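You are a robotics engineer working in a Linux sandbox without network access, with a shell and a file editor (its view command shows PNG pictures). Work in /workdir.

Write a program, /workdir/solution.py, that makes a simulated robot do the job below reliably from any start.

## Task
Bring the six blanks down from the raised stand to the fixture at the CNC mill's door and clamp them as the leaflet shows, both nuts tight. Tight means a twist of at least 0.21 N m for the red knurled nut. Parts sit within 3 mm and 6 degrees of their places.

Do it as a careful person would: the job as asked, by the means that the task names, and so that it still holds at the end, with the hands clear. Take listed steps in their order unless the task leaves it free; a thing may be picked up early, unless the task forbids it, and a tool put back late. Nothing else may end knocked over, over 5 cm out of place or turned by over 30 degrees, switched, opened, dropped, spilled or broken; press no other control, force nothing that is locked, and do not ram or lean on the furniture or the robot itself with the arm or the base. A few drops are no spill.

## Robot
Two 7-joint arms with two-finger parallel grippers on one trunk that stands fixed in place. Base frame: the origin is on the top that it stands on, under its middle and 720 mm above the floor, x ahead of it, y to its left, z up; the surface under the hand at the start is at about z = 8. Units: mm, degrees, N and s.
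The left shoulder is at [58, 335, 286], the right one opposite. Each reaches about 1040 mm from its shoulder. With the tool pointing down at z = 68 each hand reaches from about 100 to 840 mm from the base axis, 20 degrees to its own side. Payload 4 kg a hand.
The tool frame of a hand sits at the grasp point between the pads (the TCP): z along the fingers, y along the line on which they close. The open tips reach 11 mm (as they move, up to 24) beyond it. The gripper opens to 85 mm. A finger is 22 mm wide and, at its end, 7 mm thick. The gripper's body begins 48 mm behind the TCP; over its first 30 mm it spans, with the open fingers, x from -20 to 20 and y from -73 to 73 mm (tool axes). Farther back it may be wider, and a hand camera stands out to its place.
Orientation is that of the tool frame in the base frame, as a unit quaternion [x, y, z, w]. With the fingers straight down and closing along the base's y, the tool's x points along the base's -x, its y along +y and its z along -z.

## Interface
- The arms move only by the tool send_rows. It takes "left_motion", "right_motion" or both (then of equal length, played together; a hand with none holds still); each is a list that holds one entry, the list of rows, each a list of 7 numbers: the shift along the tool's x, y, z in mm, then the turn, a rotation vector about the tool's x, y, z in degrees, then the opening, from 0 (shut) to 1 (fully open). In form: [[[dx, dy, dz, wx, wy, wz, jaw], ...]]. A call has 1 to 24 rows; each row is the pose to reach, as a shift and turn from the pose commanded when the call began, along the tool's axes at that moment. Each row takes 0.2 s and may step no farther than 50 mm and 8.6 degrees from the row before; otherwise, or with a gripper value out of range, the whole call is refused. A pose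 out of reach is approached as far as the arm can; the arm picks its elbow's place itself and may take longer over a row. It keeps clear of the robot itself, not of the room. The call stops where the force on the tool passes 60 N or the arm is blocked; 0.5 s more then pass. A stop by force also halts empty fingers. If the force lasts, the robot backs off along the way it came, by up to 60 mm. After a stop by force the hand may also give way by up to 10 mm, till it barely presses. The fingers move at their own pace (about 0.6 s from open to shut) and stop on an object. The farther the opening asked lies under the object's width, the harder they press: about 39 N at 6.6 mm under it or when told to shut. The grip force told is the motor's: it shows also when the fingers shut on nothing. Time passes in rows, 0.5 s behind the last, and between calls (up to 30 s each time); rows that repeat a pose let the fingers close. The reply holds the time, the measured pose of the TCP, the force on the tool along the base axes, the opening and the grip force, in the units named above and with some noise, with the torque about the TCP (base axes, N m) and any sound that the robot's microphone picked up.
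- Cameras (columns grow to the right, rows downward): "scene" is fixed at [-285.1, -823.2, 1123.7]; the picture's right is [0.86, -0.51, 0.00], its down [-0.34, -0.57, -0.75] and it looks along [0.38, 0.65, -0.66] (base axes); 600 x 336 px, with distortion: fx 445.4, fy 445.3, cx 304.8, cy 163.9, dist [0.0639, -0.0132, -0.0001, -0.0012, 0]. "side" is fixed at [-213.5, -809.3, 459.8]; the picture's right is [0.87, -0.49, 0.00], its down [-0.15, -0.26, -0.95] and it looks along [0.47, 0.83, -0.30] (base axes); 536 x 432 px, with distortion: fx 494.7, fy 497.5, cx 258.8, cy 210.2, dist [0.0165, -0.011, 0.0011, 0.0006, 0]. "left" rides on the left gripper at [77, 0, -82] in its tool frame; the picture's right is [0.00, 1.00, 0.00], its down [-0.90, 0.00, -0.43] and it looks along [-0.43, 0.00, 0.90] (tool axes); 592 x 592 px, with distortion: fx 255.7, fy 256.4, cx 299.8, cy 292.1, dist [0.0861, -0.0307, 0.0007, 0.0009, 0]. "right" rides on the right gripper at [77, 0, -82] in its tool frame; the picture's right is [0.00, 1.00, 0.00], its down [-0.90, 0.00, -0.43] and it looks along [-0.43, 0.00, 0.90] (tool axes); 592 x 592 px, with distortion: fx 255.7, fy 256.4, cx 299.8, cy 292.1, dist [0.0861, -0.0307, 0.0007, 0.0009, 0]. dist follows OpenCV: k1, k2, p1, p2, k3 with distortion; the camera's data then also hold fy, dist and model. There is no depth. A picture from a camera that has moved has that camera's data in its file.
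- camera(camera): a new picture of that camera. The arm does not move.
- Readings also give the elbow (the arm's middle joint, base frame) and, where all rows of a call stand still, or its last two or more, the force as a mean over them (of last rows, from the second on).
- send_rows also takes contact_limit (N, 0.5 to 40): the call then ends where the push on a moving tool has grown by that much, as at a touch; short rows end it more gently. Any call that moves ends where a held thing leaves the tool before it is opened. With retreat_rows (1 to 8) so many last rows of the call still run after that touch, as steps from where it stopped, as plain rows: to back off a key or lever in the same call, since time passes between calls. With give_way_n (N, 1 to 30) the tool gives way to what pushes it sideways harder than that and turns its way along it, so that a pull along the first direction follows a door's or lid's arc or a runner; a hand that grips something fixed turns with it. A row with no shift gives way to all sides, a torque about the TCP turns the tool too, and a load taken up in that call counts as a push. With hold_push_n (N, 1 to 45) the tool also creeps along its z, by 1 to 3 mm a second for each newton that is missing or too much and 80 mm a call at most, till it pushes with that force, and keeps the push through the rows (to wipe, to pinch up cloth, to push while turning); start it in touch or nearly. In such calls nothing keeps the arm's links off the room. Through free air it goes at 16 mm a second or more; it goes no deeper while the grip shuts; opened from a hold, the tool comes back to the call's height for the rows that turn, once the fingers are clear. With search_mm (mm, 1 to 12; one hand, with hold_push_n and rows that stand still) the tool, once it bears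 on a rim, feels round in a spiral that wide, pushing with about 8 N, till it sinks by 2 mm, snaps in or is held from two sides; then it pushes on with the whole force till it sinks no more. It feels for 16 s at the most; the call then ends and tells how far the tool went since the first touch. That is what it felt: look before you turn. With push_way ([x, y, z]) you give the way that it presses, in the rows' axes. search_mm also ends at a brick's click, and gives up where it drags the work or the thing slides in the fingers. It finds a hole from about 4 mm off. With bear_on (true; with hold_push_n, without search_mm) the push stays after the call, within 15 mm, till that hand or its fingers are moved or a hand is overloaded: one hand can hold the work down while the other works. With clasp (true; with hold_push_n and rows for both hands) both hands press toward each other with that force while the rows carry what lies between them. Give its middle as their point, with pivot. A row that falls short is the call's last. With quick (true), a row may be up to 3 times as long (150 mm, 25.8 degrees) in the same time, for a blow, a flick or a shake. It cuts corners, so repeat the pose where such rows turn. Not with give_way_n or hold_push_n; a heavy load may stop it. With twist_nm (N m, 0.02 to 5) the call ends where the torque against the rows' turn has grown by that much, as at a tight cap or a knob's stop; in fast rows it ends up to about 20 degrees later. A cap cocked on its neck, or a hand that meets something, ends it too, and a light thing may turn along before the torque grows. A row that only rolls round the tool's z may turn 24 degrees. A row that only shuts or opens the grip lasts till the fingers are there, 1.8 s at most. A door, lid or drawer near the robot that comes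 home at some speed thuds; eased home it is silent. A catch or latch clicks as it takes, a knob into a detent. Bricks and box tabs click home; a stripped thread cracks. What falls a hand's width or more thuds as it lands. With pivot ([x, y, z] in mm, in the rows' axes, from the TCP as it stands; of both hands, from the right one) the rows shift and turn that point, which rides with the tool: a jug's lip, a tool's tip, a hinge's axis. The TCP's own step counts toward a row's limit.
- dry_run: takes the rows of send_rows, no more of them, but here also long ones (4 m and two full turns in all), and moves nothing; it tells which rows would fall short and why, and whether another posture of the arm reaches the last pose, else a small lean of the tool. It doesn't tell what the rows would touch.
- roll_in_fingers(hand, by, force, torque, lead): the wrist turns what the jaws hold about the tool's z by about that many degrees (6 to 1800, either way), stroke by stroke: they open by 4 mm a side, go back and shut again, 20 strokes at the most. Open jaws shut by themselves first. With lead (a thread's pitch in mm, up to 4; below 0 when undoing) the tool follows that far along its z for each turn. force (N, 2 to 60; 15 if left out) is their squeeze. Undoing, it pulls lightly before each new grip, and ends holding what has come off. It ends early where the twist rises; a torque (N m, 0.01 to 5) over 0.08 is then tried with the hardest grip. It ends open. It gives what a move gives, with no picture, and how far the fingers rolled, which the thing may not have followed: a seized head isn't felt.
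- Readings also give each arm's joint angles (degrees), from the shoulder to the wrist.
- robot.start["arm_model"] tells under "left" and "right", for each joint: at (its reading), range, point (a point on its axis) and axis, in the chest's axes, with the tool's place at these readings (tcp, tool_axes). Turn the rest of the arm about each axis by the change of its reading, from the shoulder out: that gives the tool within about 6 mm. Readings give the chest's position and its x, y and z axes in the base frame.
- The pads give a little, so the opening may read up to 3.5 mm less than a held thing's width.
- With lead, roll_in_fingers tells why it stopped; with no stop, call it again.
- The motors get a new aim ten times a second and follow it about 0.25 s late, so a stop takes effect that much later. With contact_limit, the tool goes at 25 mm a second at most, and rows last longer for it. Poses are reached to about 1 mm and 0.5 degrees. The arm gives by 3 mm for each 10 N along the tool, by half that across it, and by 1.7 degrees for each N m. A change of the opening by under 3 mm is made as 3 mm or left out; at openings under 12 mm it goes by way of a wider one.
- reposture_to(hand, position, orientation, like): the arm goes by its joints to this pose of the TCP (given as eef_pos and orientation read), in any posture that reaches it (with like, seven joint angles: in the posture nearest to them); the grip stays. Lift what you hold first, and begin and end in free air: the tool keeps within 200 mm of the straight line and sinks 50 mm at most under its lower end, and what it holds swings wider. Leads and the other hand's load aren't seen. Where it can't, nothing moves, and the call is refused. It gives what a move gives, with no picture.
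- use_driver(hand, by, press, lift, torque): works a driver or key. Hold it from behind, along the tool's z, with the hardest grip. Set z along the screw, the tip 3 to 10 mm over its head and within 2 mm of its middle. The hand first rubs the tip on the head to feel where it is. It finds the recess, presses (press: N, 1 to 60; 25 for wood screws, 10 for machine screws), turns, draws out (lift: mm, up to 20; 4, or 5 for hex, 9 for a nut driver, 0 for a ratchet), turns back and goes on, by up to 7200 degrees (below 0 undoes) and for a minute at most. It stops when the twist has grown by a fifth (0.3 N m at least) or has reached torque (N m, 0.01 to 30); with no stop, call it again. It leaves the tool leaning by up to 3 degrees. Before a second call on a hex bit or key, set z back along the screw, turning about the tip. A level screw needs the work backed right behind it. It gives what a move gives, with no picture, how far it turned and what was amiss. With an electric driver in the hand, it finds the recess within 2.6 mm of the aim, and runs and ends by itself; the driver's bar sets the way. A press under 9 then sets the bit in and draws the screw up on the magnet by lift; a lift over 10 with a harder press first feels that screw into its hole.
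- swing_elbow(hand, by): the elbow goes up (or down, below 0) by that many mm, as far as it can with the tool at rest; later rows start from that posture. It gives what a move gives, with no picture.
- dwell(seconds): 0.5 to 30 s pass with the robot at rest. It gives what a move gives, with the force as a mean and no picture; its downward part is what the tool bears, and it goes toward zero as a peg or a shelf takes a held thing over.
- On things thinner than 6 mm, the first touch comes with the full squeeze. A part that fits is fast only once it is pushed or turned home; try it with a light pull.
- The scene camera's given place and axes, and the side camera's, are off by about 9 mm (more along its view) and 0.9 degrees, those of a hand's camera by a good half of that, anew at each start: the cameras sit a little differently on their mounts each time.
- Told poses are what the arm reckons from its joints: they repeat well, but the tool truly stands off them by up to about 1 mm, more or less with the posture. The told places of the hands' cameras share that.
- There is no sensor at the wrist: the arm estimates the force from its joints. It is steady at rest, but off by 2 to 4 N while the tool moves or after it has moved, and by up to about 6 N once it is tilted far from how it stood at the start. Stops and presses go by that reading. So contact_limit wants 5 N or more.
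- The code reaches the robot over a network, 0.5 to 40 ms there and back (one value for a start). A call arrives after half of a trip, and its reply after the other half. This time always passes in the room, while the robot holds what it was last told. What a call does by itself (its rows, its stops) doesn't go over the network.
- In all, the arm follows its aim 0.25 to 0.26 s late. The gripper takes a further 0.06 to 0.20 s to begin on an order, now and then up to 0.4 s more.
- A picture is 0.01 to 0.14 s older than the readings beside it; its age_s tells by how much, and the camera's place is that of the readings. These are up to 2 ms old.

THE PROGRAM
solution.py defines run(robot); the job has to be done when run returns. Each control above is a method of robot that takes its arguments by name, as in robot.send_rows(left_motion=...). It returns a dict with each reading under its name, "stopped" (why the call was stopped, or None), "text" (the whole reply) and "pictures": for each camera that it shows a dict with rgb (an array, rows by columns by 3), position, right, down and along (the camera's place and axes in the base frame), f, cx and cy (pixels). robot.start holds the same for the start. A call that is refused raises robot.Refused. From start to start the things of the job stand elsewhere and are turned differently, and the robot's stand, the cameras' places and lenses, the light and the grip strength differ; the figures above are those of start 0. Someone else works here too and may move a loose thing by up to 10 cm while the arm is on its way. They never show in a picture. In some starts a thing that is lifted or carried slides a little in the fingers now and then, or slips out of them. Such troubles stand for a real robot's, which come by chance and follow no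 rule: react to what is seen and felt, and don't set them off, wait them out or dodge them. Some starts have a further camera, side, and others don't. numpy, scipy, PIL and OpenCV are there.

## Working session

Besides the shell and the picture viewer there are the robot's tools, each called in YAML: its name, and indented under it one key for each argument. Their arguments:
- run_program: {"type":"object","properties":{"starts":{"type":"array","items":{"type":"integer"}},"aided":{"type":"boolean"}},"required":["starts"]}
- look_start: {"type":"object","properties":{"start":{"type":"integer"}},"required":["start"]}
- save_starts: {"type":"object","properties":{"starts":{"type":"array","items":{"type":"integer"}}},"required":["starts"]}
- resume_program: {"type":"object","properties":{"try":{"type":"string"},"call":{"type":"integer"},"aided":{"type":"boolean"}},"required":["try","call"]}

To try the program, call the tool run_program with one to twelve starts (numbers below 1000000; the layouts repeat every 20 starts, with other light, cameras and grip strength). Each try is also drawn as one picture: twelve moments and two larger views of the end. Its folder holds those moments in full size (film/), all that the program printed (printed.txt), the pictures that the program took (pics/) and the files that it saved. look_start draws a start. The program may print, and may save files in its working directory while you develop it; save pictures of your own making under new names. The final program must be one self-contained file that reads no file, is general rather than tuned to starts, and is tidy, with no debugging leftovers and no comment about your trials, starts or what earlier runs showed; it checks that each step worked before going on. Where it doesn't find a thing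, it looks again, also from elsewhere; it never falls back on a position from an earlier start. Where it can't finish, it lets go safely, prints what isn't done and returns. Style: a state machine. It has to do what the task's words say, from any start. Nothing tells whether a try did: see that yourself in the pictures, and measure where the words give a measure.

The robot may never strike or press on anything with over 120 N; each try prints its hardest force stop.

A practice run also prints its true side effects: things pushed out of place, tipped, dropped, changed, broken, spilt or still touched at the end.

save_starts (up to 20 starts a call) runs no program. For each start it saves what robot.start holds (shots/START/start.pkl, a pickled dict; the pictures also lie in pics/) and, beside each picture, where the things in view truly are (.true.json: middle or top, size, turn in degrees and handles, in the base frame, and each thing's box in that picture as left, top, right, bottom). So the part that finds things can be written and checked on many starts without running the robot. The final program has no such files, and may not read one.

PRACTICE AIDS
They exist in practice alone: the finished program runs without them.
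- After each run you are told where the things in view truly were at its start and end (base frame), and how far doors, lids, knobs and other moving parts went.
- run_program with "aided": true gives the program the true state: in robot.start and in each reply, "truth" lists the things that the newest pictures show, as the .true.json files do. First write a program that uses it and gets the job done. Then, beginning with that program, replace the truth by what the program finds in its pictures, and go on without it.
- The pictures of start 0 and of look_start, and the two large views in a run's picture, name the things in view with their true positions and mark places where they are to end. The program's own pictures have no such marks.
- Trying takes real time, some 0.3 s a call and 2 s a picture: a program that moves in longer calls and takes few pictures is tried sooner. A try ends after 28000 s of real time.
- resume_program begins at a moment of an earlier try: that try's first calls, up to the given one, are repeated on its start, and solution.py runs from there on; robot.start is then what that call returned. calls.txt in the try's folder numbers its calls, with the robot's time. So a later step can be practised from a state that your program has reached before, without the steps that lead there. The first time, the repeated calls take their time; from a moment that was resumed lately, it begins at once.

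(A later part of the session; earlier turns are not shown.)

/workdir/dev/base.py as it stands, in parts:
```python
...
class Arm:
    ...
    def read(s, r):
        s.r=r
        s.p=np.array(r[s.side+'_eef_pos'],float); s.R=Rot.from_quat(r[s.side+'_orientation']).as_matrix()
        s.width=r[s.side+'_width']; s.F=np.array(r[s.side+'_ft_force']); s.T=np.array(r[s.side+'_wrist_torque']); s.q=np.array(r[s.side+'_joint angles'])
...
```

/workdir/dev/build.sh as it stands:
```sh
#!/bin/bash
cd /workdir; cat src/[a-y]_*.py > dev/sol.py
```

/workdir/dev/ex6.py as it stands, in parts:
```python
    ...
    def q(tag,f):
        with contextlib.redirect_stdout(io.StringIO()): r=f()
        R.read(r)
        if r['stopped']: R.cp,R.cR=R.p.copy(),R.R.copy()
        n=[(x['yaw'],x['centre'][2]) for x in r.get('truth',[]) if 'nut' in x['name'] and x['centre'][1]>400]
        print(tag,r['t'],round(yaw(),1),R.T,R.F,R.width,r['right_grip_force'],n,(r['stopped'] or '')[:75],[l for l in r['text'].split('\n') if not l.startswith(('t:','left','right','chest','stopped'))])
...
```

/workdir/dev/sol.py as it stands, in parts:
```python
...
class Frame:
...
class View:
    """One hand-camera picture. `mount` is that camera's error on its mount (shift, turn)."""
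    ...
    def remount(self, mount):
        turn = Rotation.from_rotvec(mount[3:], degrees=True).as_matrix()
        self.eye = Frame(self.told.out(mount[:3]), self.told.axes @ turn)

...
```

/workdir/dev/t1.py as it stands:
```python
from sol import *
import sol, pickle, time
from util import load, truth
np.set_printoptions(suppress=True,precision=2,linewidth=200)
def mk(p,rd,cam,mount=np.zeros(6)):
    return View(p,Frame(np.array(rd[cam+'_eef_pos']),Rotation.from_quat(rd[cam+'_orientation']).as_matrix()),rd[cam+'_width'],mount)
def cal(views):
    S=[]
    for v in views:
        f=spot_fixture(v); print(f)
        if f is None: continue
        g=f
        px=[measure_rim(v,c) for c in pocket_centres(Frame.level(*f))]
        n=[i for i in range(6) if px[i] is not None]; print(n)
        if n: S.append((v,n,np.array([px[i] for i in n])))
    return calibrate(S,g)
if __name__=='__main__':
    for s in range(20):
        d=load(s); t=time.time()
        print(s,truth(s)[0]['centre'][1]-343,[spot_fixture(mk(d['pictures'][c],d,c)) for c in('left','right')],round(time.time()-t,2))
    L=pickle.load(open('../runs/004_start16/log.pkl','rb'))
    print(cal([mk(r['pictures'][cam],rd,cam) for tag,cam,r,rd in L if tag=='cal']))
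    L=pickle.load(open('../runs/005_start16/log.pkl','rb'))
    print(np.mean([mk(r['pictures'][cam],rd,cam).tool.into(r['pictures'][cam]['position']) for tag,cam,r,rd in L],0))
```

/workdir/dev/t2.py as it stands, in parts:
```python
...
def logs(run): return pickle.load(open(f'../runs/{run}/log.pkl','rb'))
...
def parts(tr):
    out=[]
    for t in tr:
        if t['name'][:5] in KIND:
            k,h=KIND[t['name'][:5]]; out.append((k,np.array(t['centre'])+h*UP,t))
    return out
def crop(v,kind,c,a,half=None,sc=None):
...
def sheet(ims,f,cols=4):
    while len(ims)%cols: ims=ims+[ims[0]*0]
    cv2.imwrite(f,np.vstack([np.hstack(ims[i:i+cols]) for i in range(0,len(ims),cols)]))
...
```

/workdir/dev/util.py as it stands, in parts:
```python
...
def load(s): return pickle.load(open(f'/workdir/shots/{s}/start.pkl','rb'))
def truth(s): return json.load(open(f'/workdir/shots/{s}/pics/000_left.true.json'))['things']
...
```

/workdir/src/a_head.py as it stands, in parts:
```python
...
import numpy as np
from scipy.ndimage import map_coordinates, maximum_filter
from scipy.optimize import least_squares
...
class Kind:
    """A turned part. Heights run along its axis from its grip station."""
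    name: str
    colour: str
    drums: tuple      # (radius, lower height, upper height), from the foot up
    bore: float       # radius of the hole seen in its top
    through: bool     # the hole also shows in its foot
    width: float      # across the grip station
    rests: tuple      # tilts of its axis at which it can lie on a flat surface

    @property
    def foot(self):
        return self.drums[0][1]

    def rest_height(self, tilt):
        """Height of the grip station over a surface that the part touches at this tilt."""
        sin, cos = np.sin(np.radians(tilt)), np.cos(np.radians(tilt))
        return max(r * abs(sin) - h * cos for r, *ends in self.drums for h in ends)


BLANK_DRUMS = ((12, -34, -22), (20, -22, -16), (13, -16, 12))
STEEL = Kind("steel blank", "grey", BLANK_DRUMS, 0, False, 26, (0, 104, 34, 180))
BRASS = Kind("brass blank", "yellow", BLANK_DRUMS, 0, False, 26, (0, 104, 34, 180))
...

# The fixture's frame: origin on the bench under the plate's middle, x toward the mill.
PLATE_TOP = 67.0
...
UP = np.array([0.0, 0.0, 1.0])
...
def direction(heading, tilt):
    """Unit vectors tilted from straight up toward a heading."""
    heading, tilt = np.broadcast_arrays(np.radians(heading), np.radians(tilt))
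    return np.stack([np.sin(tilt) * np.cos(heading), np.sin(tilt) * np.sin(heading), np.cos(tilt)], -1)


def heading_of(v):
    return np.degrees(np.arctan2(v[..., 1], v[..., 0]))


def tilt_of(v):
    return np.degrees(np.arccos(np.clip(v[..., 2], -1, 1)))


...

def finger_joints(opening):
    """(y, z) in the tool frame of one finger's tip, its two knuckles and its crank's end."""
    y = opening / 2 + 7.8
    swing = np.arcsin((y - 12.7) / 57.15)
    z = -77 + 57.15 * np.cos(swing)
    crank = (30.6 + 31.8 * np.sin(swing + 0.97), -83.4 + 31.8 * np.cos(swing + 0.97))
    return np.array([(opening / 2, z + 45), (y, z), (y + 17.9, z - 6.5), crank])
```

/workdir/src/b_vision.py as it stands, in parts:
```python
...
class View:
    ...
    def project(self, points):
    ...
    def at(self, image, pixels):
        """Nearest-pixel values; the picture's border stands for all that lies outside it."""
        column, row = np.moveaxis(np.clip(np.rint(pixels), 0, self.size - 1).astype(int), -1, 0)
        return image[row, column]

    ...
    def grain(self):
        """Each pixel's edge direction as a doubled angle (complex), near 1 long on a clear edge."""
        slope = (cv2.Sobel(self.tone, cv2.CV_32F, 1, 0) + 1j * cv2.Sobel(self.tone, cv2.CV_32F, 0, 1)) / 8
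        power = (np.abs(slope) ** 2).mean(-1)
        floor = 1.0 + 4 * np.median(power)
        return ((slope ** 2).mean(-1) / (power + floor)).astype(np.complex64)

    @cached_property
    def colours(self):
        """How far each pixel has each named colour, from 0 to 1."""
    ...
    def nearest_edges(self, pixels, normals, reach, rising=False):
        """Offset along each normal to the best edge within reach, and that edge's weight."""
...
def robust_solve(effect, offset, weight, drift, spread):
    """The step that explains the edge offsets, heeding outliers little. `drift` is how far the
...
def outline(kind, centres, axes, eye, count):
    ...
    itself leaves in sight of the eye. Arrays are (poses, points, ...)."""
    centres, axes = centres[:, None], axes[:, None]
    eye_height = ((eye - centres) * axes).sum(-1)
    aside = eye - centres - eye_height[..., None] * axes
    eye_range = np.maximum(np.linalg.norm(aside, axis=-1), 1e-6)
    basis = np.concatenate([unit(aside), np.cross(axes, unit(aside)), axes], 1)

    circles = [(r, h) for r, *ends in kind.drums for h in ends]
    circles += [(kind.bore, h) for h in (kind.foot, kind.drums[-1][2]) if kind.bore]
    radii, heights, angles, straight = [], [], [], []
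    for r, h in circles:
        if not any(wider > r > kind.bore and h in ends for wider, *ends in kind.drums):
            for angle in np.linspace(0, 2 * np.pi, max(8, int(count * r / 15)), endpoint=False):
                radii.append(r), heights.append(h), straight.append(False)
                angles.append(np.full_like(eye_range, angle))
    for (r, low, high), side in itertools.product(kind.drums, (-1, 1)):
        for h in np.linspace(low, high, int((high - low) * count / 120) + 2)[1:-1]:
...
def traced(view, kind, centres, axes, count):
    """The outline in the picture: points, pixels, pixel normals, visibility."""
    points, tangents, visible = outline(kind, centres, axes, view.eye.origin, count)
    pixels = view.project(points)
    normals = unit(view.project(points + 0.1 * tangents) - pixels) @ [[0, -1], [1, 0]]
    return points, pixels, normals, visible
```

View /workdir/v/a.png

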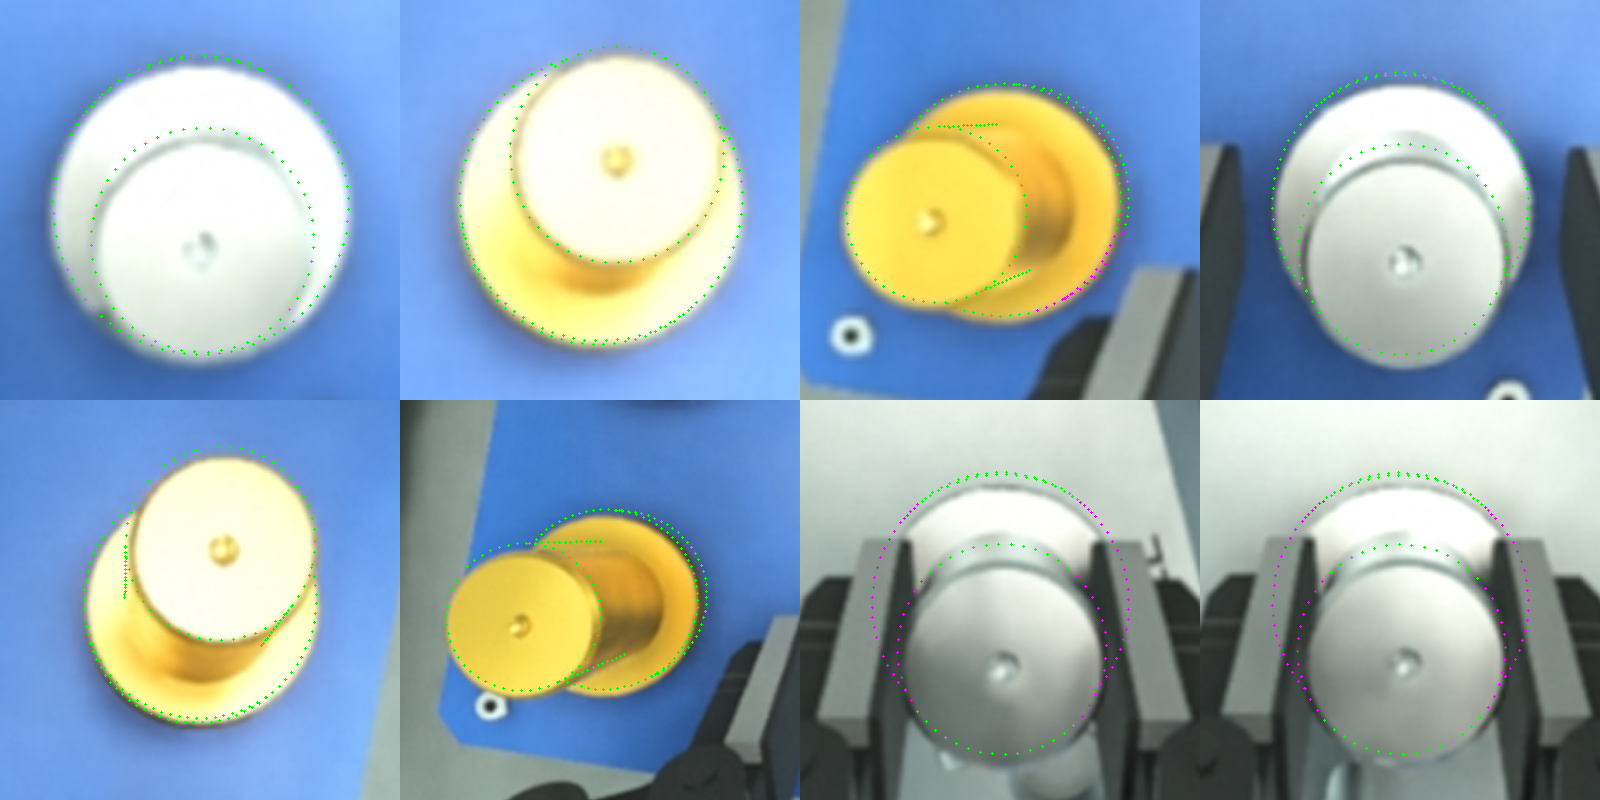

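```bash
cd /workdir; cat > dev/t3.py <<'E'
from t2 import *
L=logs('003_start6')
names=[3,4,6,9,11,14,16,19,21,23,24,27,29,31,35,37,40,42,43]
def mk3(p,cam,mount=np.zeros(6)):
    # tool from the told camera
    ax=np.column_stack([p['right'],p['down'],p['along']])
    a=np.arctan2(.43,.9); C=np.column_stack([[0,1,0],[-np.cos(a),0,-np.sin(a)],[-np.sin(a),0,np.cos(a)]])
    R=ax@C.T
    return View(p,Frame(np.array(p['position'])-R@[77,0,-82],R),85,mount)
if __name__=='__main__':
    V={n:mk3(l[2]['pictures'][l[1]],l[1]) for n,l in zip(names,L) if l[1]!='side'}
    T={n:l[2]['truth'] for n,l in zip(names,L)}
    m,f,e=cal([V[n] for n in (19,21,23,27)]); print(m,f,e)
    ims=[]
    for n in (27,29,31,19,21):
        v=V[n]; v.remount(m)
        P=sorted([p for p in parts(T[n]) if p[0] in (CLAMP,NUT)],key=lambda p:np.linalg.norm(p[1]-v.eye.origin))
        for k,c,t in P[:3 if n in(29,31) else 2]: ims.append(crop(v,k,c,UP))
    sheet(ims,'../v/a.png')
E
cd dev; python3 t3.py
```

```text
[210.96 345.46  -0.44  -0.16]
[0, 1, 3, 4, 5]
[210.5  347.13   0.56   0.4 ]
[0, 1, 2, 3, 4, 5]
None
None
[-0.    0.04  2.49 -0.74  0.19 -0.19] [209.52 350.74   0.     0.2 ] 0.34161334198805343
```

View /workdir/v/a.png

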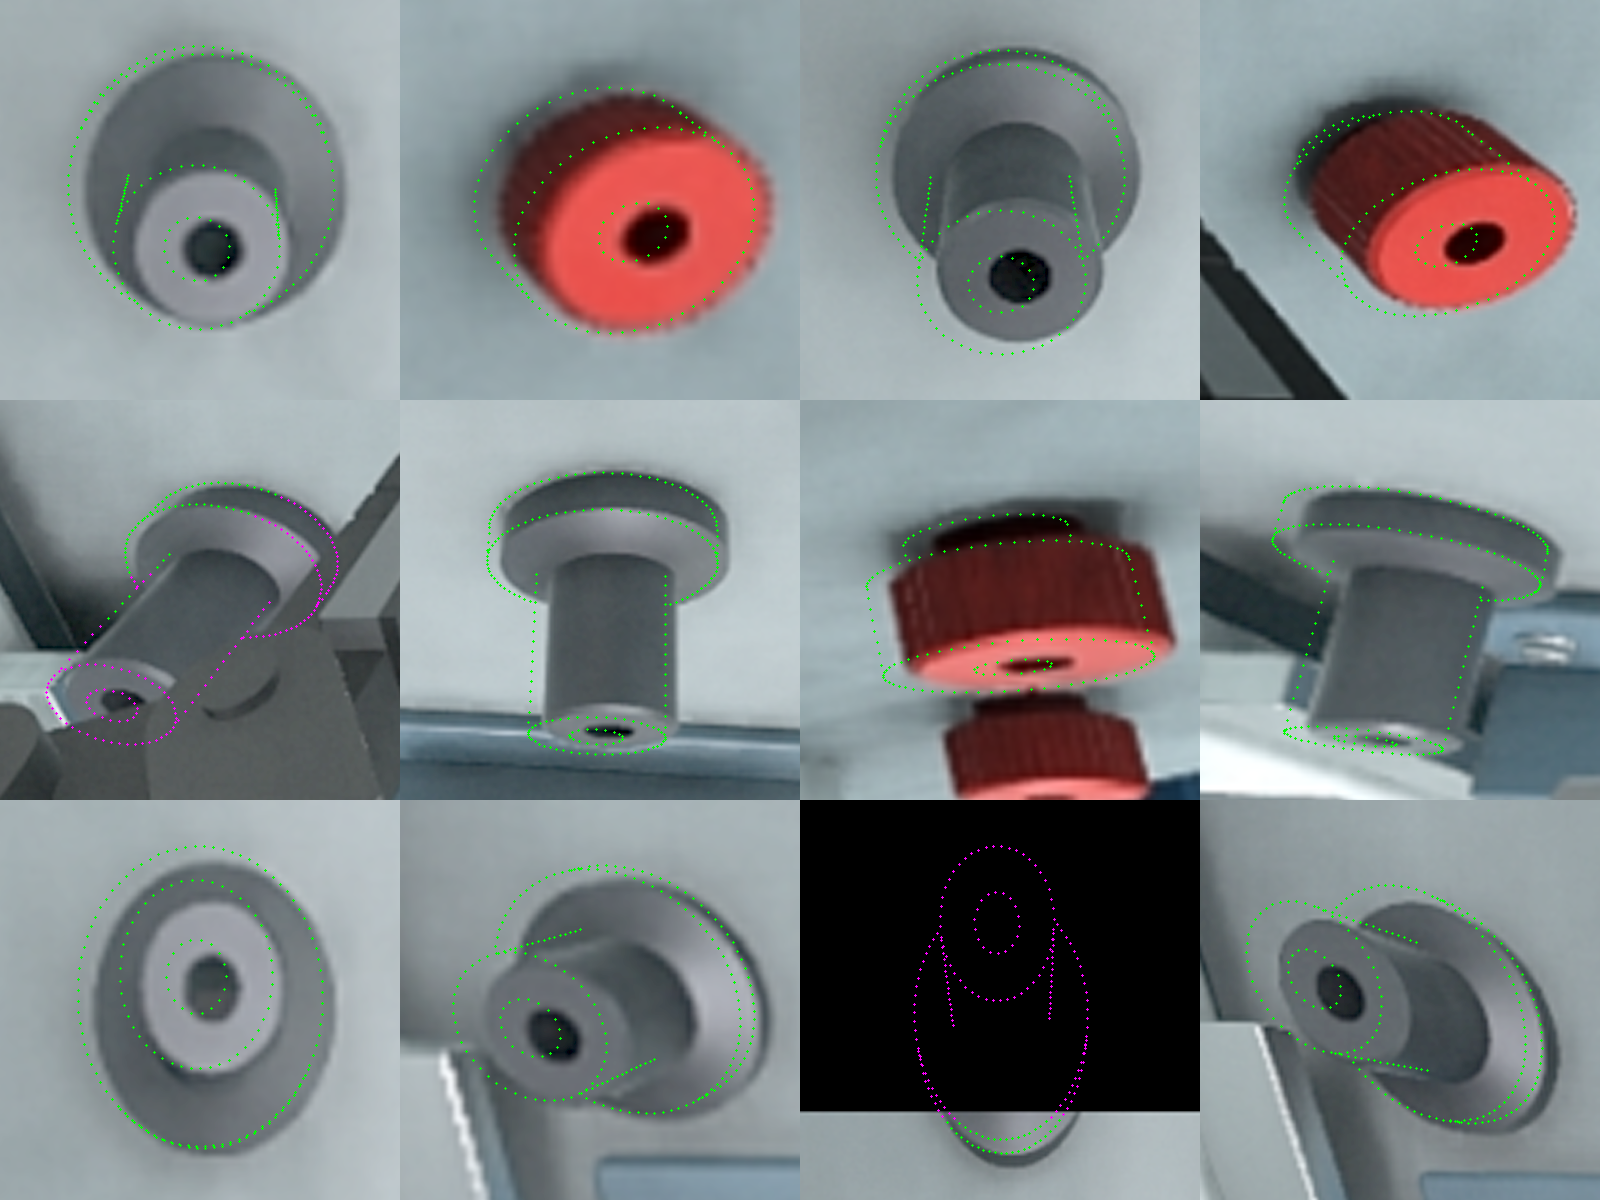

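```bash
cd /workdir; python3 - <<'E'
s=open('src/a_head.py').read()
s=s.replace('''    bore: float       # radius of the hole seen in its top
    through: bool     # the hole also shows in its foot
    width: float      # across the grip station
    rests: tuple      # tilts of its axis at which it can lie on a flat surface

    @property
    def foot(self):
        return self.drums[0][1]
''','''    bore: float       # radius of the hole through it
    width: float      # across the grip station
    rests: tuple      # tilts of its axis at which it may come to lie

    @property
    def foot(self):
        return self.drums[0][1]

    @property
    def head(self):
        return self.drums[-1][2]
''')
s=s.replace('''        return max(r * abs(sin) - h * cos for r, *ends in self.drums for h in ends)''','''        return np.max([r * abs(sin) - h * cos for r, *ends in self.drums for h in ends], axis=0)''')
i=s.index('STEEL = Kind'); j=s.index("# The fixture's frame")
s=s[:i]+'''STEEL = Kind("steel blank", "grey", BLANK_DRUMS, 0, 26, (16, 34, 70, 90, 104, 140, 180))
BRASS = Kind("brass blank", "yellow", BLANK_DRUMS, 0, 26, STEEL.rests)
CLAMP = Kind("bell clamp", "black", ((21.5, -35, -29), (12, -23, 5)), 4.5, 24, (20, 50, 85, 106, 180))
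NUT = Kind("knurled nut", "red", ((9.5, -15, -9), (15, -9, 5)), 4.1, 29.5, (20, 47, 90, 150, 180))

'''+s[j:]
s=s.replace('''def finger_joints(''','''@dataclass(eq=False)
class Part:
    kind: Kind
    centre: np.ndarray    # its grip station
    axis: np.ndarray
    match: float = 0.0    # the share of its outline along which the pictures show an edge

    def station(self, height):
        return self.centre + np.multiply.outer(height, self.axis)

    def distance(self, point):
        return np.linalg.norm(self.centre - point)


def finger_joints(''')
open('src/a_head.py','w').write(s)
s=open('src/b_vision.py').read()
s=s.replace("(kind.foot, kind.drums[-1][2])","(kind.foot, kind.head)")
s=s.replace('''        return ((slope ** 2).mean(-1) / (power + floor)).astype(np.complex64)
''','''        return gaussian_filter((slope ** 2).mean(-1) / (power + floor), 0.8).astype(np.complex64)

    @cached_property
    def busy(self):
        """True where edges of several directions lie near, as they do on every part."""
        return uniform_filter(np.abs(self.grain), 41) - np.abs(uniform_filter(self.grain, 41)) > 0.02
''')
s+='''

def fit(views, guess, spread, reaches=(5, 3, 2, 2)):
    """Moves a part's outline onto the edges in the pictures. `spread` is how far off the guess
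    may be: along x, y and z, and in tilt."""
    part = Part(guess.kind, guess.centre.copy(), guess.axis.copy())
    hinge = direction(heading_of(part.axis) + 90.0, 90.0)
    hinges = np.array([hinge, np.cross(part.axis, hinge)])
    spread, drift = np.array([*spread, spread[-1]], float), np.zeros(5)
    for reach in reaches:
        rows = []
        for view in views:
            *trace, visible = traced(view, part.kind, part.centre[None], part.axis[None], 48)
            seen = visible & view.at(view.open_area, trace[1])
            if seen.sum() < 0.3 * visible.sum():
                continue
            points, pixels, normals = (values[seen] for values in trace)
            steps = [*np.eye(3), *np.cross(np.radians(hinges)[:, None], points - part.centre)]
            effect = [((view.project(points + step) - pixels) * normals).sum(1) for step in steps]
            agreement = (view.at(view.grain, pixels) * (normals @ (1, -1j)) ** 2).real
            rows.append(np.column_stack([*effect, *view.nearest_edges(pixels, normals, reach), agreement]))
        if not rows:
            return Part(guess.kind, guess.centre, guess.axis)
        rows = np.concatenate(rows)
        change, miss = robust_solve(rows[:, :5], rows[:, 5], rows[:, 6], drift, spread)
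        drift += change
        part.centre = guess.centre + drift[:3]
        part.axis = Rotation.from_rotvec(change[3:] @ hinges, degrees=True).apply(part.axis)
        part.match = np.mean((rows[:, 6] > 0.15) & (np.abs(miss) < 1.0) & (rows[:, 7] > 0.1))
    return part


def colour_share(view, part, colour):
    """How much of the part's silhouette has a colour."""
    mask = np.zeros(view.rgb.shape[:2], np.uint8)
    turn = Rotation.align_vectors(part.axis, UP)[0]
    ring = turn.apply(direction(np.arange(0, 360, 20), 90.0))
    for r, *ends in part.kind.drums:
        pixels = view.project((part.station(np.array(ends))[:, None] + (r - 1.5) * ring).reshape(-1, 3))
        cv2.fillConvexPoly(mask, cv2.convexHull(np.rint(pixels).astype(np.int32)), 1)
    inside = (mask > 0) & view.open_area
    return view.colours[colour][inside].mean() if inside.any() else 0.0


def propose(view, kind, spots, axes, most):
    """The likeliest poses of such parts, given the spots they may rest on and their possible axes."""
    middle = (kind.foot + kind.head) / 2
    offsets = np.outer(kind.rest_height(tilt_of(axes)), UP) - middle * axes * (1, 1, 0)
    pixels = view.project(spots + (offsets + middle * axes).mean(0))
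    tinted = uniform_filter(view.colours[kind.colour], 9) > 0.25
    likely = view.at(view.open_area & view.busy & tinted, pixels)
    spots, pixels = spots[likely], pixels[likely]
    tiles = np.unique(spots // 24, axis=0, return_inverse=True)[1].ravel()
    ranked = []
    for tile in range(len(set(tiles))):
        members = np.flatnonzero(tiles == tile)
        _, drawn, normals, visible = traced(view, kind, spots[members].mean(0) + offsets, axes, 20)
        drawn = drawn + (pixels[members] - pixels[members].mean(0))[:, None, None]
        seen = visible & view.at(view.open_area, drawn)
        agreement = (view.at(view.grain, drawn) * (normals @ (1, -1j)) ** 2).real
        score = (agreement * seen).sum(-1) / np.maximum(seen.sum(-1), 0.8 * visible.sum(-1))
        spot, pose = np.unravel_index(score.argmax(), score.shape)
        ranked.append(Part(kind, spots[members[spot]] + offsets[pose], axes[pose], score[spot, pose]))
    return distinct(ranked)[:most]


def distinct(parts):
    """The best matched of the parts that claim the same room."""
    kept = []
    for part in sorted(parts, key=lambda part: -part.match):
        if all(np.linalg.norm(part.middle - other.middle) > 22 for other in kept):
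            kept.append(part)
    return kept
'''
open('src/b_vision.py','w').write(s)
s=open('src/a_head.py').read()
s=s.replace("import map_coordinates, maximum_filter","import gaussian_filter, map_coordinates, maximum_filter, uniform_filter")
s=s.replace('''    def distance(self, point):''','''    @property
    def middle(self):
        return self.station((self.kind.foot + self.kind.head) / 2)

    def distance(self, point):''')
open('src/a_head.py','w').write(s)
E
bash dev/build.sh; cat > dev/t4.py <<'E'
from t2 import *
import sys
def spots(F,blank):
    x,y=np.meshgrid(np.arange(-50,410,2.),np.arange(-350,900,2.)); x=x.ravel(); y=y.ravel(); z=0*x
    X,Y=x-F[0],y-F[1]
    z[(X>-93)&(X<182)&(abs(Y)<138)]=8
    z[(abs(X)<67)&(abs(Y)<133)]=67-12*blank
    z[(x>170)&(x<310)&(Y>168)&(Y<378)]=100-12*blank
    return np.c_[x,y,z]
def test(v,tr,F,name):
    P=parts(tr); print(name,v.eye.origin)
    for k in (STEEL,BRASS,CLAMP,NUT):
        t=time.time(); c=propose(v,k,spots(F,k.bore==0),UP[None],8); t1=time.time()-t
        out=[]
        for g in c:
            if g.match<.2: continue
            p=fit([v],g,(5,5,.05,.01)); q=min(P,key=lambda q:p.distance(q[1]))
            ok=p.distance(q[1])<15
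            out.append(f"{g.match:.2f}/{p.match:.2f}/c{colour_share(v,p,k.colour):.2f}"+(f"{'*' if q[0] is k else '!'}{(p.centre-q[1])[:2].round(1)}" if ok else ''))
        print(f'  {k.name[:5]} {t1:.1f}s',' '.join(out))
if __name__=='__main__':
    L=logs('004_start16'); m=np.array([-0.74,1.09,-5.03,-0.26,0.19,-0.44])
    for i in (0,2,3,4,5,-1):
        tag,cam,r,rd=L[i]; test(mk(r['pictures'][cam],rd,cam,m),r['truth'],(213,350),tag)
    for s in range(20):
        d=load(s); F=(213,truth(s)[0]['centre'][1]-343)
        tr=[t for c in ('left','right') for t in json.load(open(f'/workdir/shots/{s}/pics/000_{c}.true.json'))['things']]
        for c in ('left',): test(mk(d['pictures'][c],d,c),tr,F,f'{s} {c}')
E
sed -i 's/import sol, pickle, time/import sol, pickle, time, json/' dev/t1.py; cd dev; python3 t4.py
```

```text
cal [161.52 619.36 428.31]
  steel 0.9s 0.82/0.78/c1.00*[0.1 0.1] 0.81/0.86/c1.00*[0.1 1.1] 0.78/0.86/c1.00*[0.7 0.7] 0.48/0.49/c1.00 0.42/0.40/c0.99 0.33/0.20/c1.00 0.31/0.27/c1.00 0.30/0.27/c1.00
  brass 0.1s 0.91/0.74/c1.00*[0.4 0.5] 0.84/0.87/c1.00*[0.5 0.2] 0.82/0.86/c1.00*[0.5 0.9] 0.67/0.33/c1.00 0.58/0.34/c0.99
  bell  0.2s 0.33/0.43/c0.27 0.24/0.26/c0.42 0.22/0.25/c0.35 0.21/0.30/c0.28 0.20/0.26/c0.42
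  knurl 0.0s 
cal [317.25 554.51 328.61]
  steel 0.9s 0.84/0.66/c1.00*[-0.7  1.3] 0.83/0.82/c1.00*[-1.4  0.7] 0.81/0.92/c0.86*[-1.   1.3] 0.49/0.41/c1.00 0.48/0.36/c1.00 0.44/0.31/c0.84 0.39/0.46/c1.00 0.33/0.27/c0.92
  brass 0.1s 0.91/0.87/c1.00*[-0.7  0.8] 0.88/0.90/c1.00*[-1.   1.1] 0.85/0.80/c1.00*[-0.6  1.5] 0.56/0.41/c1.00 0.48/0.27/c1.00 0.44/0.35/c0.78 0.38/0.40/c0.79 0.22/0.19/c0.43
  bell  0.1s 
  knurl 0.0s 
cal [235.19 443.02 319.41]
  steel 0.6s 0.82/0.67/c1.00*[-0.8  2.7] 0.42/0.45/c0.99 0.37/0.23/c1.00 0.35/0.34/c0.97 0.34/0.15/c1.00 0.32/0.33/c0.05 0.32/0.26/c1.00 0.32/0.38/c1.00
  brass 0.0s 0.29/0.24/c0.33
  bell  0.2s 0.34/0.38/c0.85 0.26/0.34/c0.69 0.22/0.21/c0.62 0.21/0.19/c0.18
  knurl 0.0s 0.31/0.40/c0.49*[-0.1  1.1]
cal [204.   365.43 312.34]
  steel 0.7s 0.33/0.37/c0.43![-0.5  4.2] 0.33/0.28/c0.76 0.32/0.43/c0.50 0.32/0.21/c1.00 0.31/0.32/c0.89 0.30/0.38/c0.37 0.30/0.30/c0.81 0.29/0.20/c1.00
  brass 0.0s 
  bell  0.2s 0.78/0.74/c0.97*[ 0.7 -0.6] 0.60/0.65/c0.81*[0.6 0.7] 0.27/0.25/c0.58 0.23/0.22/c0.99 0.20/0.22/c0.79
  knurl 0.0s 0.79/0.84/c0.94*[-0.2 -0.2] 0.69/0.84/c1.00*[ 0.2 -0.3] 0.25/0.17/c0.53
pre [210.66 665.08 308.13]
  steel 0.5s 0.88/0.84/c0.49![-0.2  0.5] 0.86/0.85/c1.00*[-0.2  1.2] 0.82/0.79/c0.99*[-0.2  0.5] 0.77/0.75/c1.00*[0.3 0.7] 0.41/0.43/c0.90 0.39/0.28/c1.00 0.33/0.37/c0.95 0.29/0.46/c0.89
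  brass 0.0s 0.89/0.89/c1.00*[0.2 0.5] 0.83/0.70/c1.00*[0.3 1.2] 0.81/0.84/c0.51*[-0.2  0.5] 0.50/0.33/c1.00 0.47/0.48/c0.92 0.39/0.29/c0.77 0.20/0.24/c1.00
  bell  0.1s 0.26/0.26/c0.34
  knurl 0.0s 
placed [171.67 296.87 304.44]
  steel 0.7s 0.78/0.77/c0.20![-0.5  0.9] 0.57/0.71/c0.49![-2.3  6.3] 0.38/0.39/c1.00 0.34/0.40/c0.39![-8.1 12.5] 0.30/0.30/c0.54 0.27/0.32/c0.51 0.25/0.46/c1.00 0.25/0.16/c1.00
  brass 0.0s 0.81/0.89/c1.00*[-0.2  1.2] 0.78/0.77/c0.80*[-0.5  0.9]
  bell  0.1s 0.80/0.76/c0.96*[0.5 0. ] 0.76/0.81/c0.89*[0.6 0.8] 0.27/0.28/c0.62 0.22/0.45/c0.28 0.22/0.22/c0.15
  knurl 0.0s 0.88/0.98/c1.00*[-0.3  0. ] 0.86/0.95/c1.00*[ 0.5 -0.5]
0 left [258.7 486.9 461.8]
  steel 0.9s 0.88/0.86/c0.65![-5.8 -4.7] 0.81/0.81/c1.00*[-5.9 -4.2] 0.78/0.89/c1.00*[-5.2 -5.5] 0.77/0.85/c1.00*[-4.8 -4.3] 0.34/0.35/c0.85 0.32/0.33/c0.93 0.32/0.38/c0.87 0.32/0.33/c0.78
  brass 0.0s 0.88/0.91/c0.94*[-4.4 -5.4] 0.88/0.95/c1.00*[-5.3 -3.5] 0.52/0.86/c0.35*[-5.8 -4.7] 0.28/0.32/c0.70
  bell  0.2s 0.43/0.48/c0.57*[-3.4 -7.3] 0.24/0.34/c0.42 0.23/0.32/c0.24 0.22/0.28/c0.65 0.21/0.24/c0.19 0.21/0.34/c0.26
  knurl 0.0s 
1 left [-13.4 678.9 507.8]
  steel 1.3s 0.83/0.85/c0.86*[-7.7 -6.9] 0.83/0.85/c0.96*[-7.8 -7.5] 0.75/0.80/c0.99*[-7.1 -6.2] 0.72/0.88/c0.30![-7.8 -6.8] 0.66/0.37/c0.86 0.59/0.60/c0.98 0.48/0.40/c0.38 0.41/0.47/c0.59
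  brass 0.1s 0.84/0.95/c0.94*[-8.3 -7.3] 0.84/0.95/c0.96*[-7.7 -6.4] 0.81/0.88/c0.70*[-7.8 -6.8] 0.74/0.58/c0.98 0.74/0.64/c0.98 0.31/0.39/c0.58 0.30/0.54/c0.95 0.23/0.31/c0.61
  bell  0.3s 0.54/0.90/c1.00*[-11.4  -9. ] 0.36/0.39/c0.60 0.28/0.41/c0.53 0.27/0.31/c0.51 0.27/0.43/c0.68 0.26/0.36/c0.18 0.24/0.34/c0.46 0.24/0.36/c0.90
  knurl 0.0s 
2 left [-14.9 676.1 507. ]
  steel 1.3s 0.84/0.82/c0.89*[-2.1 -1.2] 0.81/0.84/c0.95*[-1.3 -2.9] 0.81/0.78/c0.74*[-2.8 -2.2] 0.66/0.55/c0.81 0.46/0.64/c0.34 0.37/0.35/c0.71 0.37/0.30/c0.97 0.36/0.47/c0.25
  brass 0.1s 0.84/0.77/c0.90*[-3.5 -1.3] 0.83/0.82/c0.92*[-2.7 -3. ] 0.82/0.83/c0.92*[-1.8 -2.2] 0.79/0.51/c1.00 0.75/0.45/c1.00 0.24/0.32/c0.52 0.23/0.37/c0.55
  bell  0.3s 0.75/0.69/c0.96*[-3.8  8.1] 0.69/0.67/c0.99*[-6.6  8.3] 0.30/0.45/c0.55 0.28/0.36/c0.35 0.27/0.30/c0.21 0.26/0.33/c0.59 0.25/0.39/c0.09 0.24/0.37/c0.87
  knurl 0.0s 
3 left [-14.5 677.7 481.1]
  steel 1.2s 0.85/0.84/c0.96*[5.4 2.5] 0.84/0.88/c0.98*[6.6 5. ] 0.83/0.75/c0.81*[8.2 3.3] 0.62/0.50/c0.81 0.42/0.33/c0.55 0.40/0.33/c0.73 0.40/0.37/c0.61 0.36/0.28/c0.95
  brass 0.1s 0.85/0.92/c0.95*[8.5 4.8] 0.85/0.90/c0.93*[5.8 3.5] 0.83/0.84/c0.94*[6.8 2.3] 0.75/0.59/c0.98 0.74/0.63/c0.99 0.24/0.40/c0.62 0.23/0.42/c0.64
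  bell  0.2s 0.36/0.43/c0.53 0.31/0.39/c0.71 0.26/0.26/c0.81 0.25/0.33/c0.33 0.25/0.41/c0.45 0.22/0.35/c0.66 0.22/0.36/c0.75 0.21/0.24/c0.34
  knurl 0.0s 
4 left [287.1 404.1 506.7]
  steel 0.9s 0.79/0.83/c0.99*[1.4 1.4] 0.78/0.75/c0.96*[1.4 0.8] 0.77/0.79/c1.00*[1.4 1.3] 0.52/0.39/c0.99 0.48/0.50/c0.50 0.45/0.34/c0.55 0.45/0.37/c0.93 0.42/0.28/c0.61![-0.5 -2.7]
  brass 0.0s 0.90/0.80/c0.94*[1.4 1.8] 0.81/0.71/c1.00*[1.4 1.4] 0.79/0.70/c0.99*[1.3 1. ] 0.71/0.28/c0.98
  bell  0.2s 0.56/0.60/c0.78*[1.7 1.7] 0.29/0.30/c0.50 0.26/0.38/c0.35 0.25/0.29/c0.05 0.24/0.20/c0.72 0.23/0.27/c0.50 0.22/0.30/c0.45 0.21/0.17/c0.08
  knurl 0.0s 0.86/0.80/c1.00*[2.6 2.6] 0.83/0.89/c1.00*[2.  1.7]
5 left [ 91.9 662.8 504.3]
  steel 1.2s 0.80/0.83/c0.93*[-1.3  3. ] 0.79/0.90/c0.99*[-2.   3.5] 0.78/0.77/c0.94*[-1.7  2.5] 0.63/0.46/c0.98 0.46/0.49/c0.97 0.43/0.44/c0.86 0.37/0.45/c0.75 0.37/0.65/c0.19
  brass 0.0s 0.83/0.86/c0.97*[-1.8  2.5] 0.83/0.90/c0.97*[-1.5  3.5] 0.82/0.89/c0.96*[-1.9  3. ] 0.78/0.51/c1.00 0.74/0.47/c1.00 0.26/0.32/c0.50
  bell  0.2s 0.76/0.92/c0.98*[-0.9  3. ] 0.31/0.39/c0.28 0.31/0.42/c0.33 0.28/0.39/c0.19 0.27/0.35/c0.27 0.27/0.28/c0.53 0.25/0.37/c0.44 0.23/0.29/c0.49
  knurl 0.0s 
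6 left [-10.6 680.5 506.4]
  steel 1.3s 0.83/0.78/c0.89*[1.5 1.2] 0.80/0.74/c0.75*[1.5 1.9] 0.78/0.78/c0.92*[0.9 1.6] 0.65/0.53/c0.81 0.49/0.63/c0.36 0.41/0.60/c0.29![-3.5 13.7] 0.39/0.44/c0.40 0.37/0.41/c0.63
  brass 0.1s 0.82/0.85/c0.95*[1.2 1.4] 0.82/0.81/c0.91*[1.6 1.9] 0.80/0.77/c0.94*[0.7 2.1] 0.78/0.37/c1.00 0.75/0.46/c1.00 0.29/0.42/c0.53 0.21/0.37/c0.54
  bell  0.2s 0.71/0.87/c0.98*[6.2 1.4] 0.68/0.86/c0.96*[5.7 2.2] 0.32/0.36/c0.37 0.28/0.46/c0.42 0.26/0.32/c0.49 0.26/0.34/c0.36 0.21/0.36/c0.41 0.21/0.28/c0.54
  knurl 0.0s 0.41/0.56/c0.54*[5.1 2.5]
7 left [267.4 421.3 506.8]
  steel 1.1s 0.86/0.89/c0.22![0.9 0.7] 0.78/0.81/c0.99*[1.  0.8] 0.78/0.78/c0.97*[1.1 0.4] 0.70/0.83/c1.00*[0.6 0.7] 0.49/0.48/c1.00 0.42/0.49/c0.51 0.37/0.58/c0.46![-2.4  9. ] 0.34/0.30/c1.00
  brass 0.0s 0.84/0.89/c0.78*[0.9 0.7] 0.83/0.86/c0.99*[1.3 0.5] 0.80/0.80/c1.00*[1.  0.5] 0.70/0.46/c0.99
  bell  0.1s 0.79/0.85/c0.86*[-0.3  0.5] 0.72/0.82/c0.88*[-0.2  0.9] 0.23/0.35/c0.20 0.20/0.19/c0.07
  knurl 0.0s 0.85/0.95/c1.00*[1.6 2. ]
8 left [266.2 420.9 447.3]
  steel 0.9s 0.83/0.64/c1.00*[-6.6 -9.3] 0.82/0.72/c0.97*[ -6.6 -10.8] 0.77/0.76/c0.85*[ -5.7 -12. ] 0.58/0.51/c0.86 0.39/0.44/c0.46![-7.8  0. ] 0.37/0.44/c0.96 0.37/0.41/c1.00 0.37/0.45/c1.00
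  brass 0.0s 0.87/0.78/c0.99*[ -6.  -10.4] 0.87/0.78/c0.97*[ -6.5 -12.5] 0.86/0.82/c0.99*[-6.6 -9.3] 0.60/0.41/c0.99 0.31/0.23/c0.51 0.28/0.29/c0.52 0.26/0.27/c0.42 0.22/0.30/c1.00
  bell  0.1s 0.78/0.84/c0.91 0.70/0.85/c0.92*[ -6.6 -12.1] 0.20/0.29/c0.31
  knurl 0.0s 0.86/0.97/c1.00 0.70/0.77/c0.88*[ -7.9 -12. ]
9 left [-10.9 679.4 450. ]
  steel 1.1s 0.84/0.74/c0.97*[10.2  0.1] 0.83/0.78/c0.91*[11.3  0.4] 0.80/0.78/c0.97*[10.7  0.9] 0.67/0.55/c0.93 0.49/0.49/c0.70 0.42/0.39/c1.00 0.36/0.25/c0.98 0.32/0.38/c0.81
  brass 0.1s 0.85/0.94/c0.90*[10.2  0.5] 0.85/0.86/c0.93*[10.6  0.2] 0.84/0.90/c0.96*[11.6  1. ] 0.77/0.55/c0.99 0.73/0.59/c0.98 0.36/0.36/c0.65 0.20/0.31/c0.67 0.20/0.44/c0.23
  bell  0.2s 0.25/0.36/c0.81 0.24/0.34/c0.58 0.24/0.40/c0.70 0.24/0.33/c0.27 0.21/0.34/c0.89 0.20/0.29/c0.29 0.20/0.37/c0.09
  knurl 0.0s 
10 left [-15.1 676.8 506.4]
  steel 1.3s 0.84/0.86/c0.94*[1.9 0.3] 0.84/0.82/c0.92*[ 1.9 -0.5] 0.82/0.77/c0.80*[2.4 0.1] 0.65/0.65/c0.85 0.38/0.38/c0.49 0.37/0.25/c0.92 0.35/0.30/c0.95 0.34/0.41/c0.73
  brass 0.1s 0.85/0.87/c0.95*[ 1.8 -0.2] 0.84/0.82/c0.97*[2.1 0.5] 0.84/0.89/c0.93*[ 2.1 -0.1] 0.76/0.53/c1.00 0.75/0.56/c0.98 0.24/0.47/c0.57 0.21/0.38/c0.23
  bell  0.3s 0.46/0.60/c0.76*[2.4 2.2] 0.34/0.37/c0.53 0.31/0.41/c0.13 0.31/0.36/c0.59 0.27/0.44/c0.64 0.26/0.27/c0.18 0.26/0.32/c0.88 0.25/0.42/c0.46
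  knurl 0.0s 0.42/0.60/c0.59*[3.5 0.7]
11 left [237.2 444.3 504.8]
  steel 1.1s 0.85/0.74/c0.42![3.7 3.3] 0.81/0.72/c0.70![5.  1.6] 0.77/0.70/c1.00*[3.4 1.3] 0.66/0.48/c0.98*[ 5.4 -0.9] 0.64/0.65/c1.00*[5.2 3.3] 0.49/0.45/c0.65 0.34/0.33/c1.00 0.33/0.69/c0.56
  brass 0.0s 0.86/0.74/c0.58*[3.7 3.3] 0.76/0.66/c0.89*[ 3.3 -0.8] 0.64/0.41/c1.00 0.62/0.73/c0.30*[5.  1.6]
  bell  0.2s 0.77/0.70/c0.85 0.23/0.24/c0.44 0.22/0.27/c0.63 0.20/0.38/c0.57
  knurl 0.0s 0.40/0.59/c0.50
12 left [218.1 455.2 506.7]
  steel 1.4s 0.87/0.78/c0.20![-1.7 -0.4] 0.84/0.87/c0.99*[-2.2  0.1] 0.81/0.88/c0.78![-2.7  0.3] 0.79/0.80/c0.99*[-2.9  0. ] 0.59/0.69/c1.00*[-2.2 -0.5] 0.52/0.54/c1.00 0.49/0.59/c0.51 0.34/0.36/c0.97
  brass 0.0s 0.87/0.78/c0.80*[-1.7 -0.4] 0.81/0.89/c0.97*[-2.5  0.2] 0.71/0.54/c0.98 0.57/0.88/c0.22*[-2.7  0.3]
  bell  0.1s 0.50/0.56/c0.65*[-0.6 -0.9] 0.21/0.22/c0.16 0.21/0.34/c0.13 0.20/0.33/c0.37
  knurl 0.0s 0.83/0.88/c0.99*[-0.7 -0.6] 0.28/0.27/c0.53 0.27/0.37/c0.00
13 left [-11.6 679.7 452.3]
  steel 1.0s 0.85/0.77/c0.95*[-0.6  0.7] 0.85/0.80/c0.93*[-1.2  0.3] 0.81/0.73/c0.82*[-0.8  0.5] 0.64/0.44/c0.89 0.46/0.42/c0.56 0.43/0.38/c0.50 0.38/0.45/c0.97 0.38/0.39/c0.71
  brass 0.1s 0.86/0.83/c0.98*[-0.9  0.6] 0.85/0.77/c0.90*[-1.9  0.9] 0.83/0.77/c0.94*[-0.5  0.8] 0.76/0.41/c1.00 0.74/0.55/c0.97 0.31/0.36/c0.66
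  bell  0.2s 0.48/0.63/c0.72*[-4.8  5.8] 0.34/0.30/c0.14 0.32/0.26/c0.55 0.31/0.39/c0.60 0.29/0.30/c0.51 0.29/0.37/c0.48 0.26/0.32/c0.13 0.26/0.22/c0.78
  knurl 0.0s 
14 left [ -9.4 679.9 506.4]
  steel 1.3s 0.84/0.74/c0.96*[ 1.  -4.9] 0.78/0.79/c0.97*[ 0.7 -3.5] 0.77/0.82/c0.42![ 1.5 -3.9] 0.76/0.76/c0.99*[ 2.4 -4.6] 0.64/0.36/c0.99 0.56/0.59/c0.46 0.45/0.39/c1.00 0.40/0.25/c0.98
  brass 0.1s 0.84/0.85/c0.94*[ 1.2 -5.3] 0.84/0.76/c0.90*[-0.4 -3.9] 0.78/0.82/c0.58*[ 1.5 -3.9] 0.78/0.47/c1.00 0.76/0.41/c1.00 0.30/0.44/c0.60 0.20/0.35/c0.64
  bell  0.3s 0.68/0.84/c0.94*[-5.  -1.5] 0.39/0.41/c0.56 0.33/0.32/c0.64 0.30/0.44/c0.51 0.29/0.31/c0.31 0.27/0.33/c0.85 0.26/0.12/c0.13 0.25/0.37/c0.52
  knurl 0.0s 0.71/0.90/c0.89*[-5.3 -0.7] 0.23/0.33/c0.47
15 left [-13.4 679.1 464.8]
  steel 1.2s 0.84/0.81/c0.91*[-10.1  -1. ] 0.83/0.79/c0.74*[-11.  -1.] 0.82/0.77/c0.96*[-9.3 -1. ] 0.69/0.44/c0.77 0.45/0.54/c0.92 0.41/0.35/c0.58 0.35/0.35/c0.96 0.34/0.33/c0.81
  brass 0.1s 0.85/0.93/c0.87*[-10.  -1.] 0.85/0.95/c0.94*[-10.8  -1.3] 0.84/0.94/c0.93*[-11.2  -0.5] 0.76/0.54/c0.99 0.73/0.49/c1.00 0.30/0.40/c0.62 0.28/0.36/c0.55 0.28/0.40/c0.20
  bell  0.3s 0.48/0.68/c0.93 0.34/0.37/c0.55 0.27/0.30/c0.58 0.26/0.48/c0.58 0.24/0.43/c0.59 0.24/0.29/c0.16 0.23/0.40/c0.51 0.23/0.37/c0.57
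  knurl 0.0s 
16 left [267.3 421.1 468.1]
  steel 0.9s 0.83/0.80/c0.97*[ 0.9 -0.2] 0.80/0.68/c0.99*[0.7 1.7] 0.78/0.81/c0.94*[ 2.1 -0.2] 0.58/0.47/c0.98 0.44/0.66/c0.45![-5.6 12.9] 0.40/0.49/c1.00 0.39/0.53/c0.51![-1.6 11. ] 0.39/0.36/c1.00
  brass 0.0s 0.88/0.81/c0.99*[1.5 0.7] 0.86/0.77/c0.99*[0.3 1.1] 0.83/0.69/c0.97*[ 1.3 -1.4] 0.66/0.29/c1.00 0.29/0.27/c0.39 0.27/0.32/c0.54
  bell  0.1s 0.74/0.72/c0.88*[-4.4  4.5] 0.66/0.74/c0.87*[-2.6  4.7] 0.34/0.45/c0.49 0.26/0.33/c0.24 0.25/0.31/c0.47 0.23/0.28/c0.51
  knurl 0.0s 0.85/0.84/c0.98*[-2.4  4.2] 0.53/0.47/c0.46 0.26/0.38/c0.60
17 left [ 86.5 660.1 498.7]
  steel 1.2s 0.85/0.93/c0.99*[-4.3 -3.2] 0.79/0.82/c0.35![-5.9 -2.7] 0.76/0.87/c1.00*[-6.2 -4.3] 0.71/0.78/c1.00*[-5.6 -1.2] 0.69/0.54/c0.99 0.48/0.49/c0.83 0.42/0.37/c0.95 0.40/0.38/c0.70
  brass 0.0s 0.82/0.91/c0.97*[-4.7 -4.5] 0.82/0.90/c0.99*[-4.1 -1.6] 0.80/0.82/c0.65*[-5.9 -2.7] 0.72/0.46/c1.00 0.71/0.49/c0.99 0.23/0.27/c0.50
  bell  0.3s 0.35/0.38/c0.50 0.31/0.28/c0.46 0.28/0.45/c0.44 0.27/0.26/c0.71 0.27/0.35/c0.31*[ -6.3 -11.4] 0.26/0.27/c0.19 0.25/0.22/c0.24 0.25/0.30/c0.46
  knurl 0.0s 
18 left [-10.1 680.3 507.5]
  steel 1.3s 0.81/0.86/c0.98*[ 1.7 -0.9] 0.79/0.82/c0.93*[ 2.9 -0.3] 0.78/0.84/c0.98*[2.6 1.2] 0.53/0.38/c0.96 0.38/0.30/c0.99 0.37/0.42/c0.65 0.36/0.43/c1.00 0.35/0.44/c0.90
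  brass 0.1s 0.84/0.88/c0.95*[ 2.3 -1.4] 0.82/0.90/c0.96*[3.1 0.7] 0.78/0.86/c0.90*[2.  0.2] 0.76/0.44/c0.98 0.75/0.35/c1.00 0.30/0.42/c0.62 0.22/0.35/c0.60
  bell  0.2s 0.74/0.81/c0.98*[-1.1 -7.7] 0.34/0.45/c0.54 0.29/0.42/c0.44 0.27/0.34/c0.59 0.27/0.38/c0.65 0.27/0.41/c0.85 0.25/0.28/c0.85 0.25/0.27/c0.21
  knurl 0.0s 
19 left [239.8 441.1 506.9]
  steel 1.2s 0.80/0.88/c0.96*[ 0.3 -5.6] 0.80/0.87/c1.00*[ 0.1 -4.7] 0.76/0.73/c0.96*[ 1.3 -6.3] 0.49/0.46/c1.00 0.38/0.41/c0.49![-1.5 11.2] 0.37/0.36/c1.00 0.36/0.42/c1.00 0.36/0.50/c0.52
  brass 0.0s 0.89/0.88/c0.96*[ 0.  -5.1] 0.83/0.76/c0.98*[ 0.5 -5.1] 0.79/0.76/c0.96*[ 0.8 -6.7] 0.73/0.36/c0.99
  bell  0.2s 0.74/0.80/c0.89*[-3.  -3.5] 0.23/0.37/c0.44 0.23/0.32/c0.12
  knurl 0.0s 0.85/0.80/c0.97*[-2.6 -2.5] 0.31/0.64/c0.14*[10.5  9.4]
```

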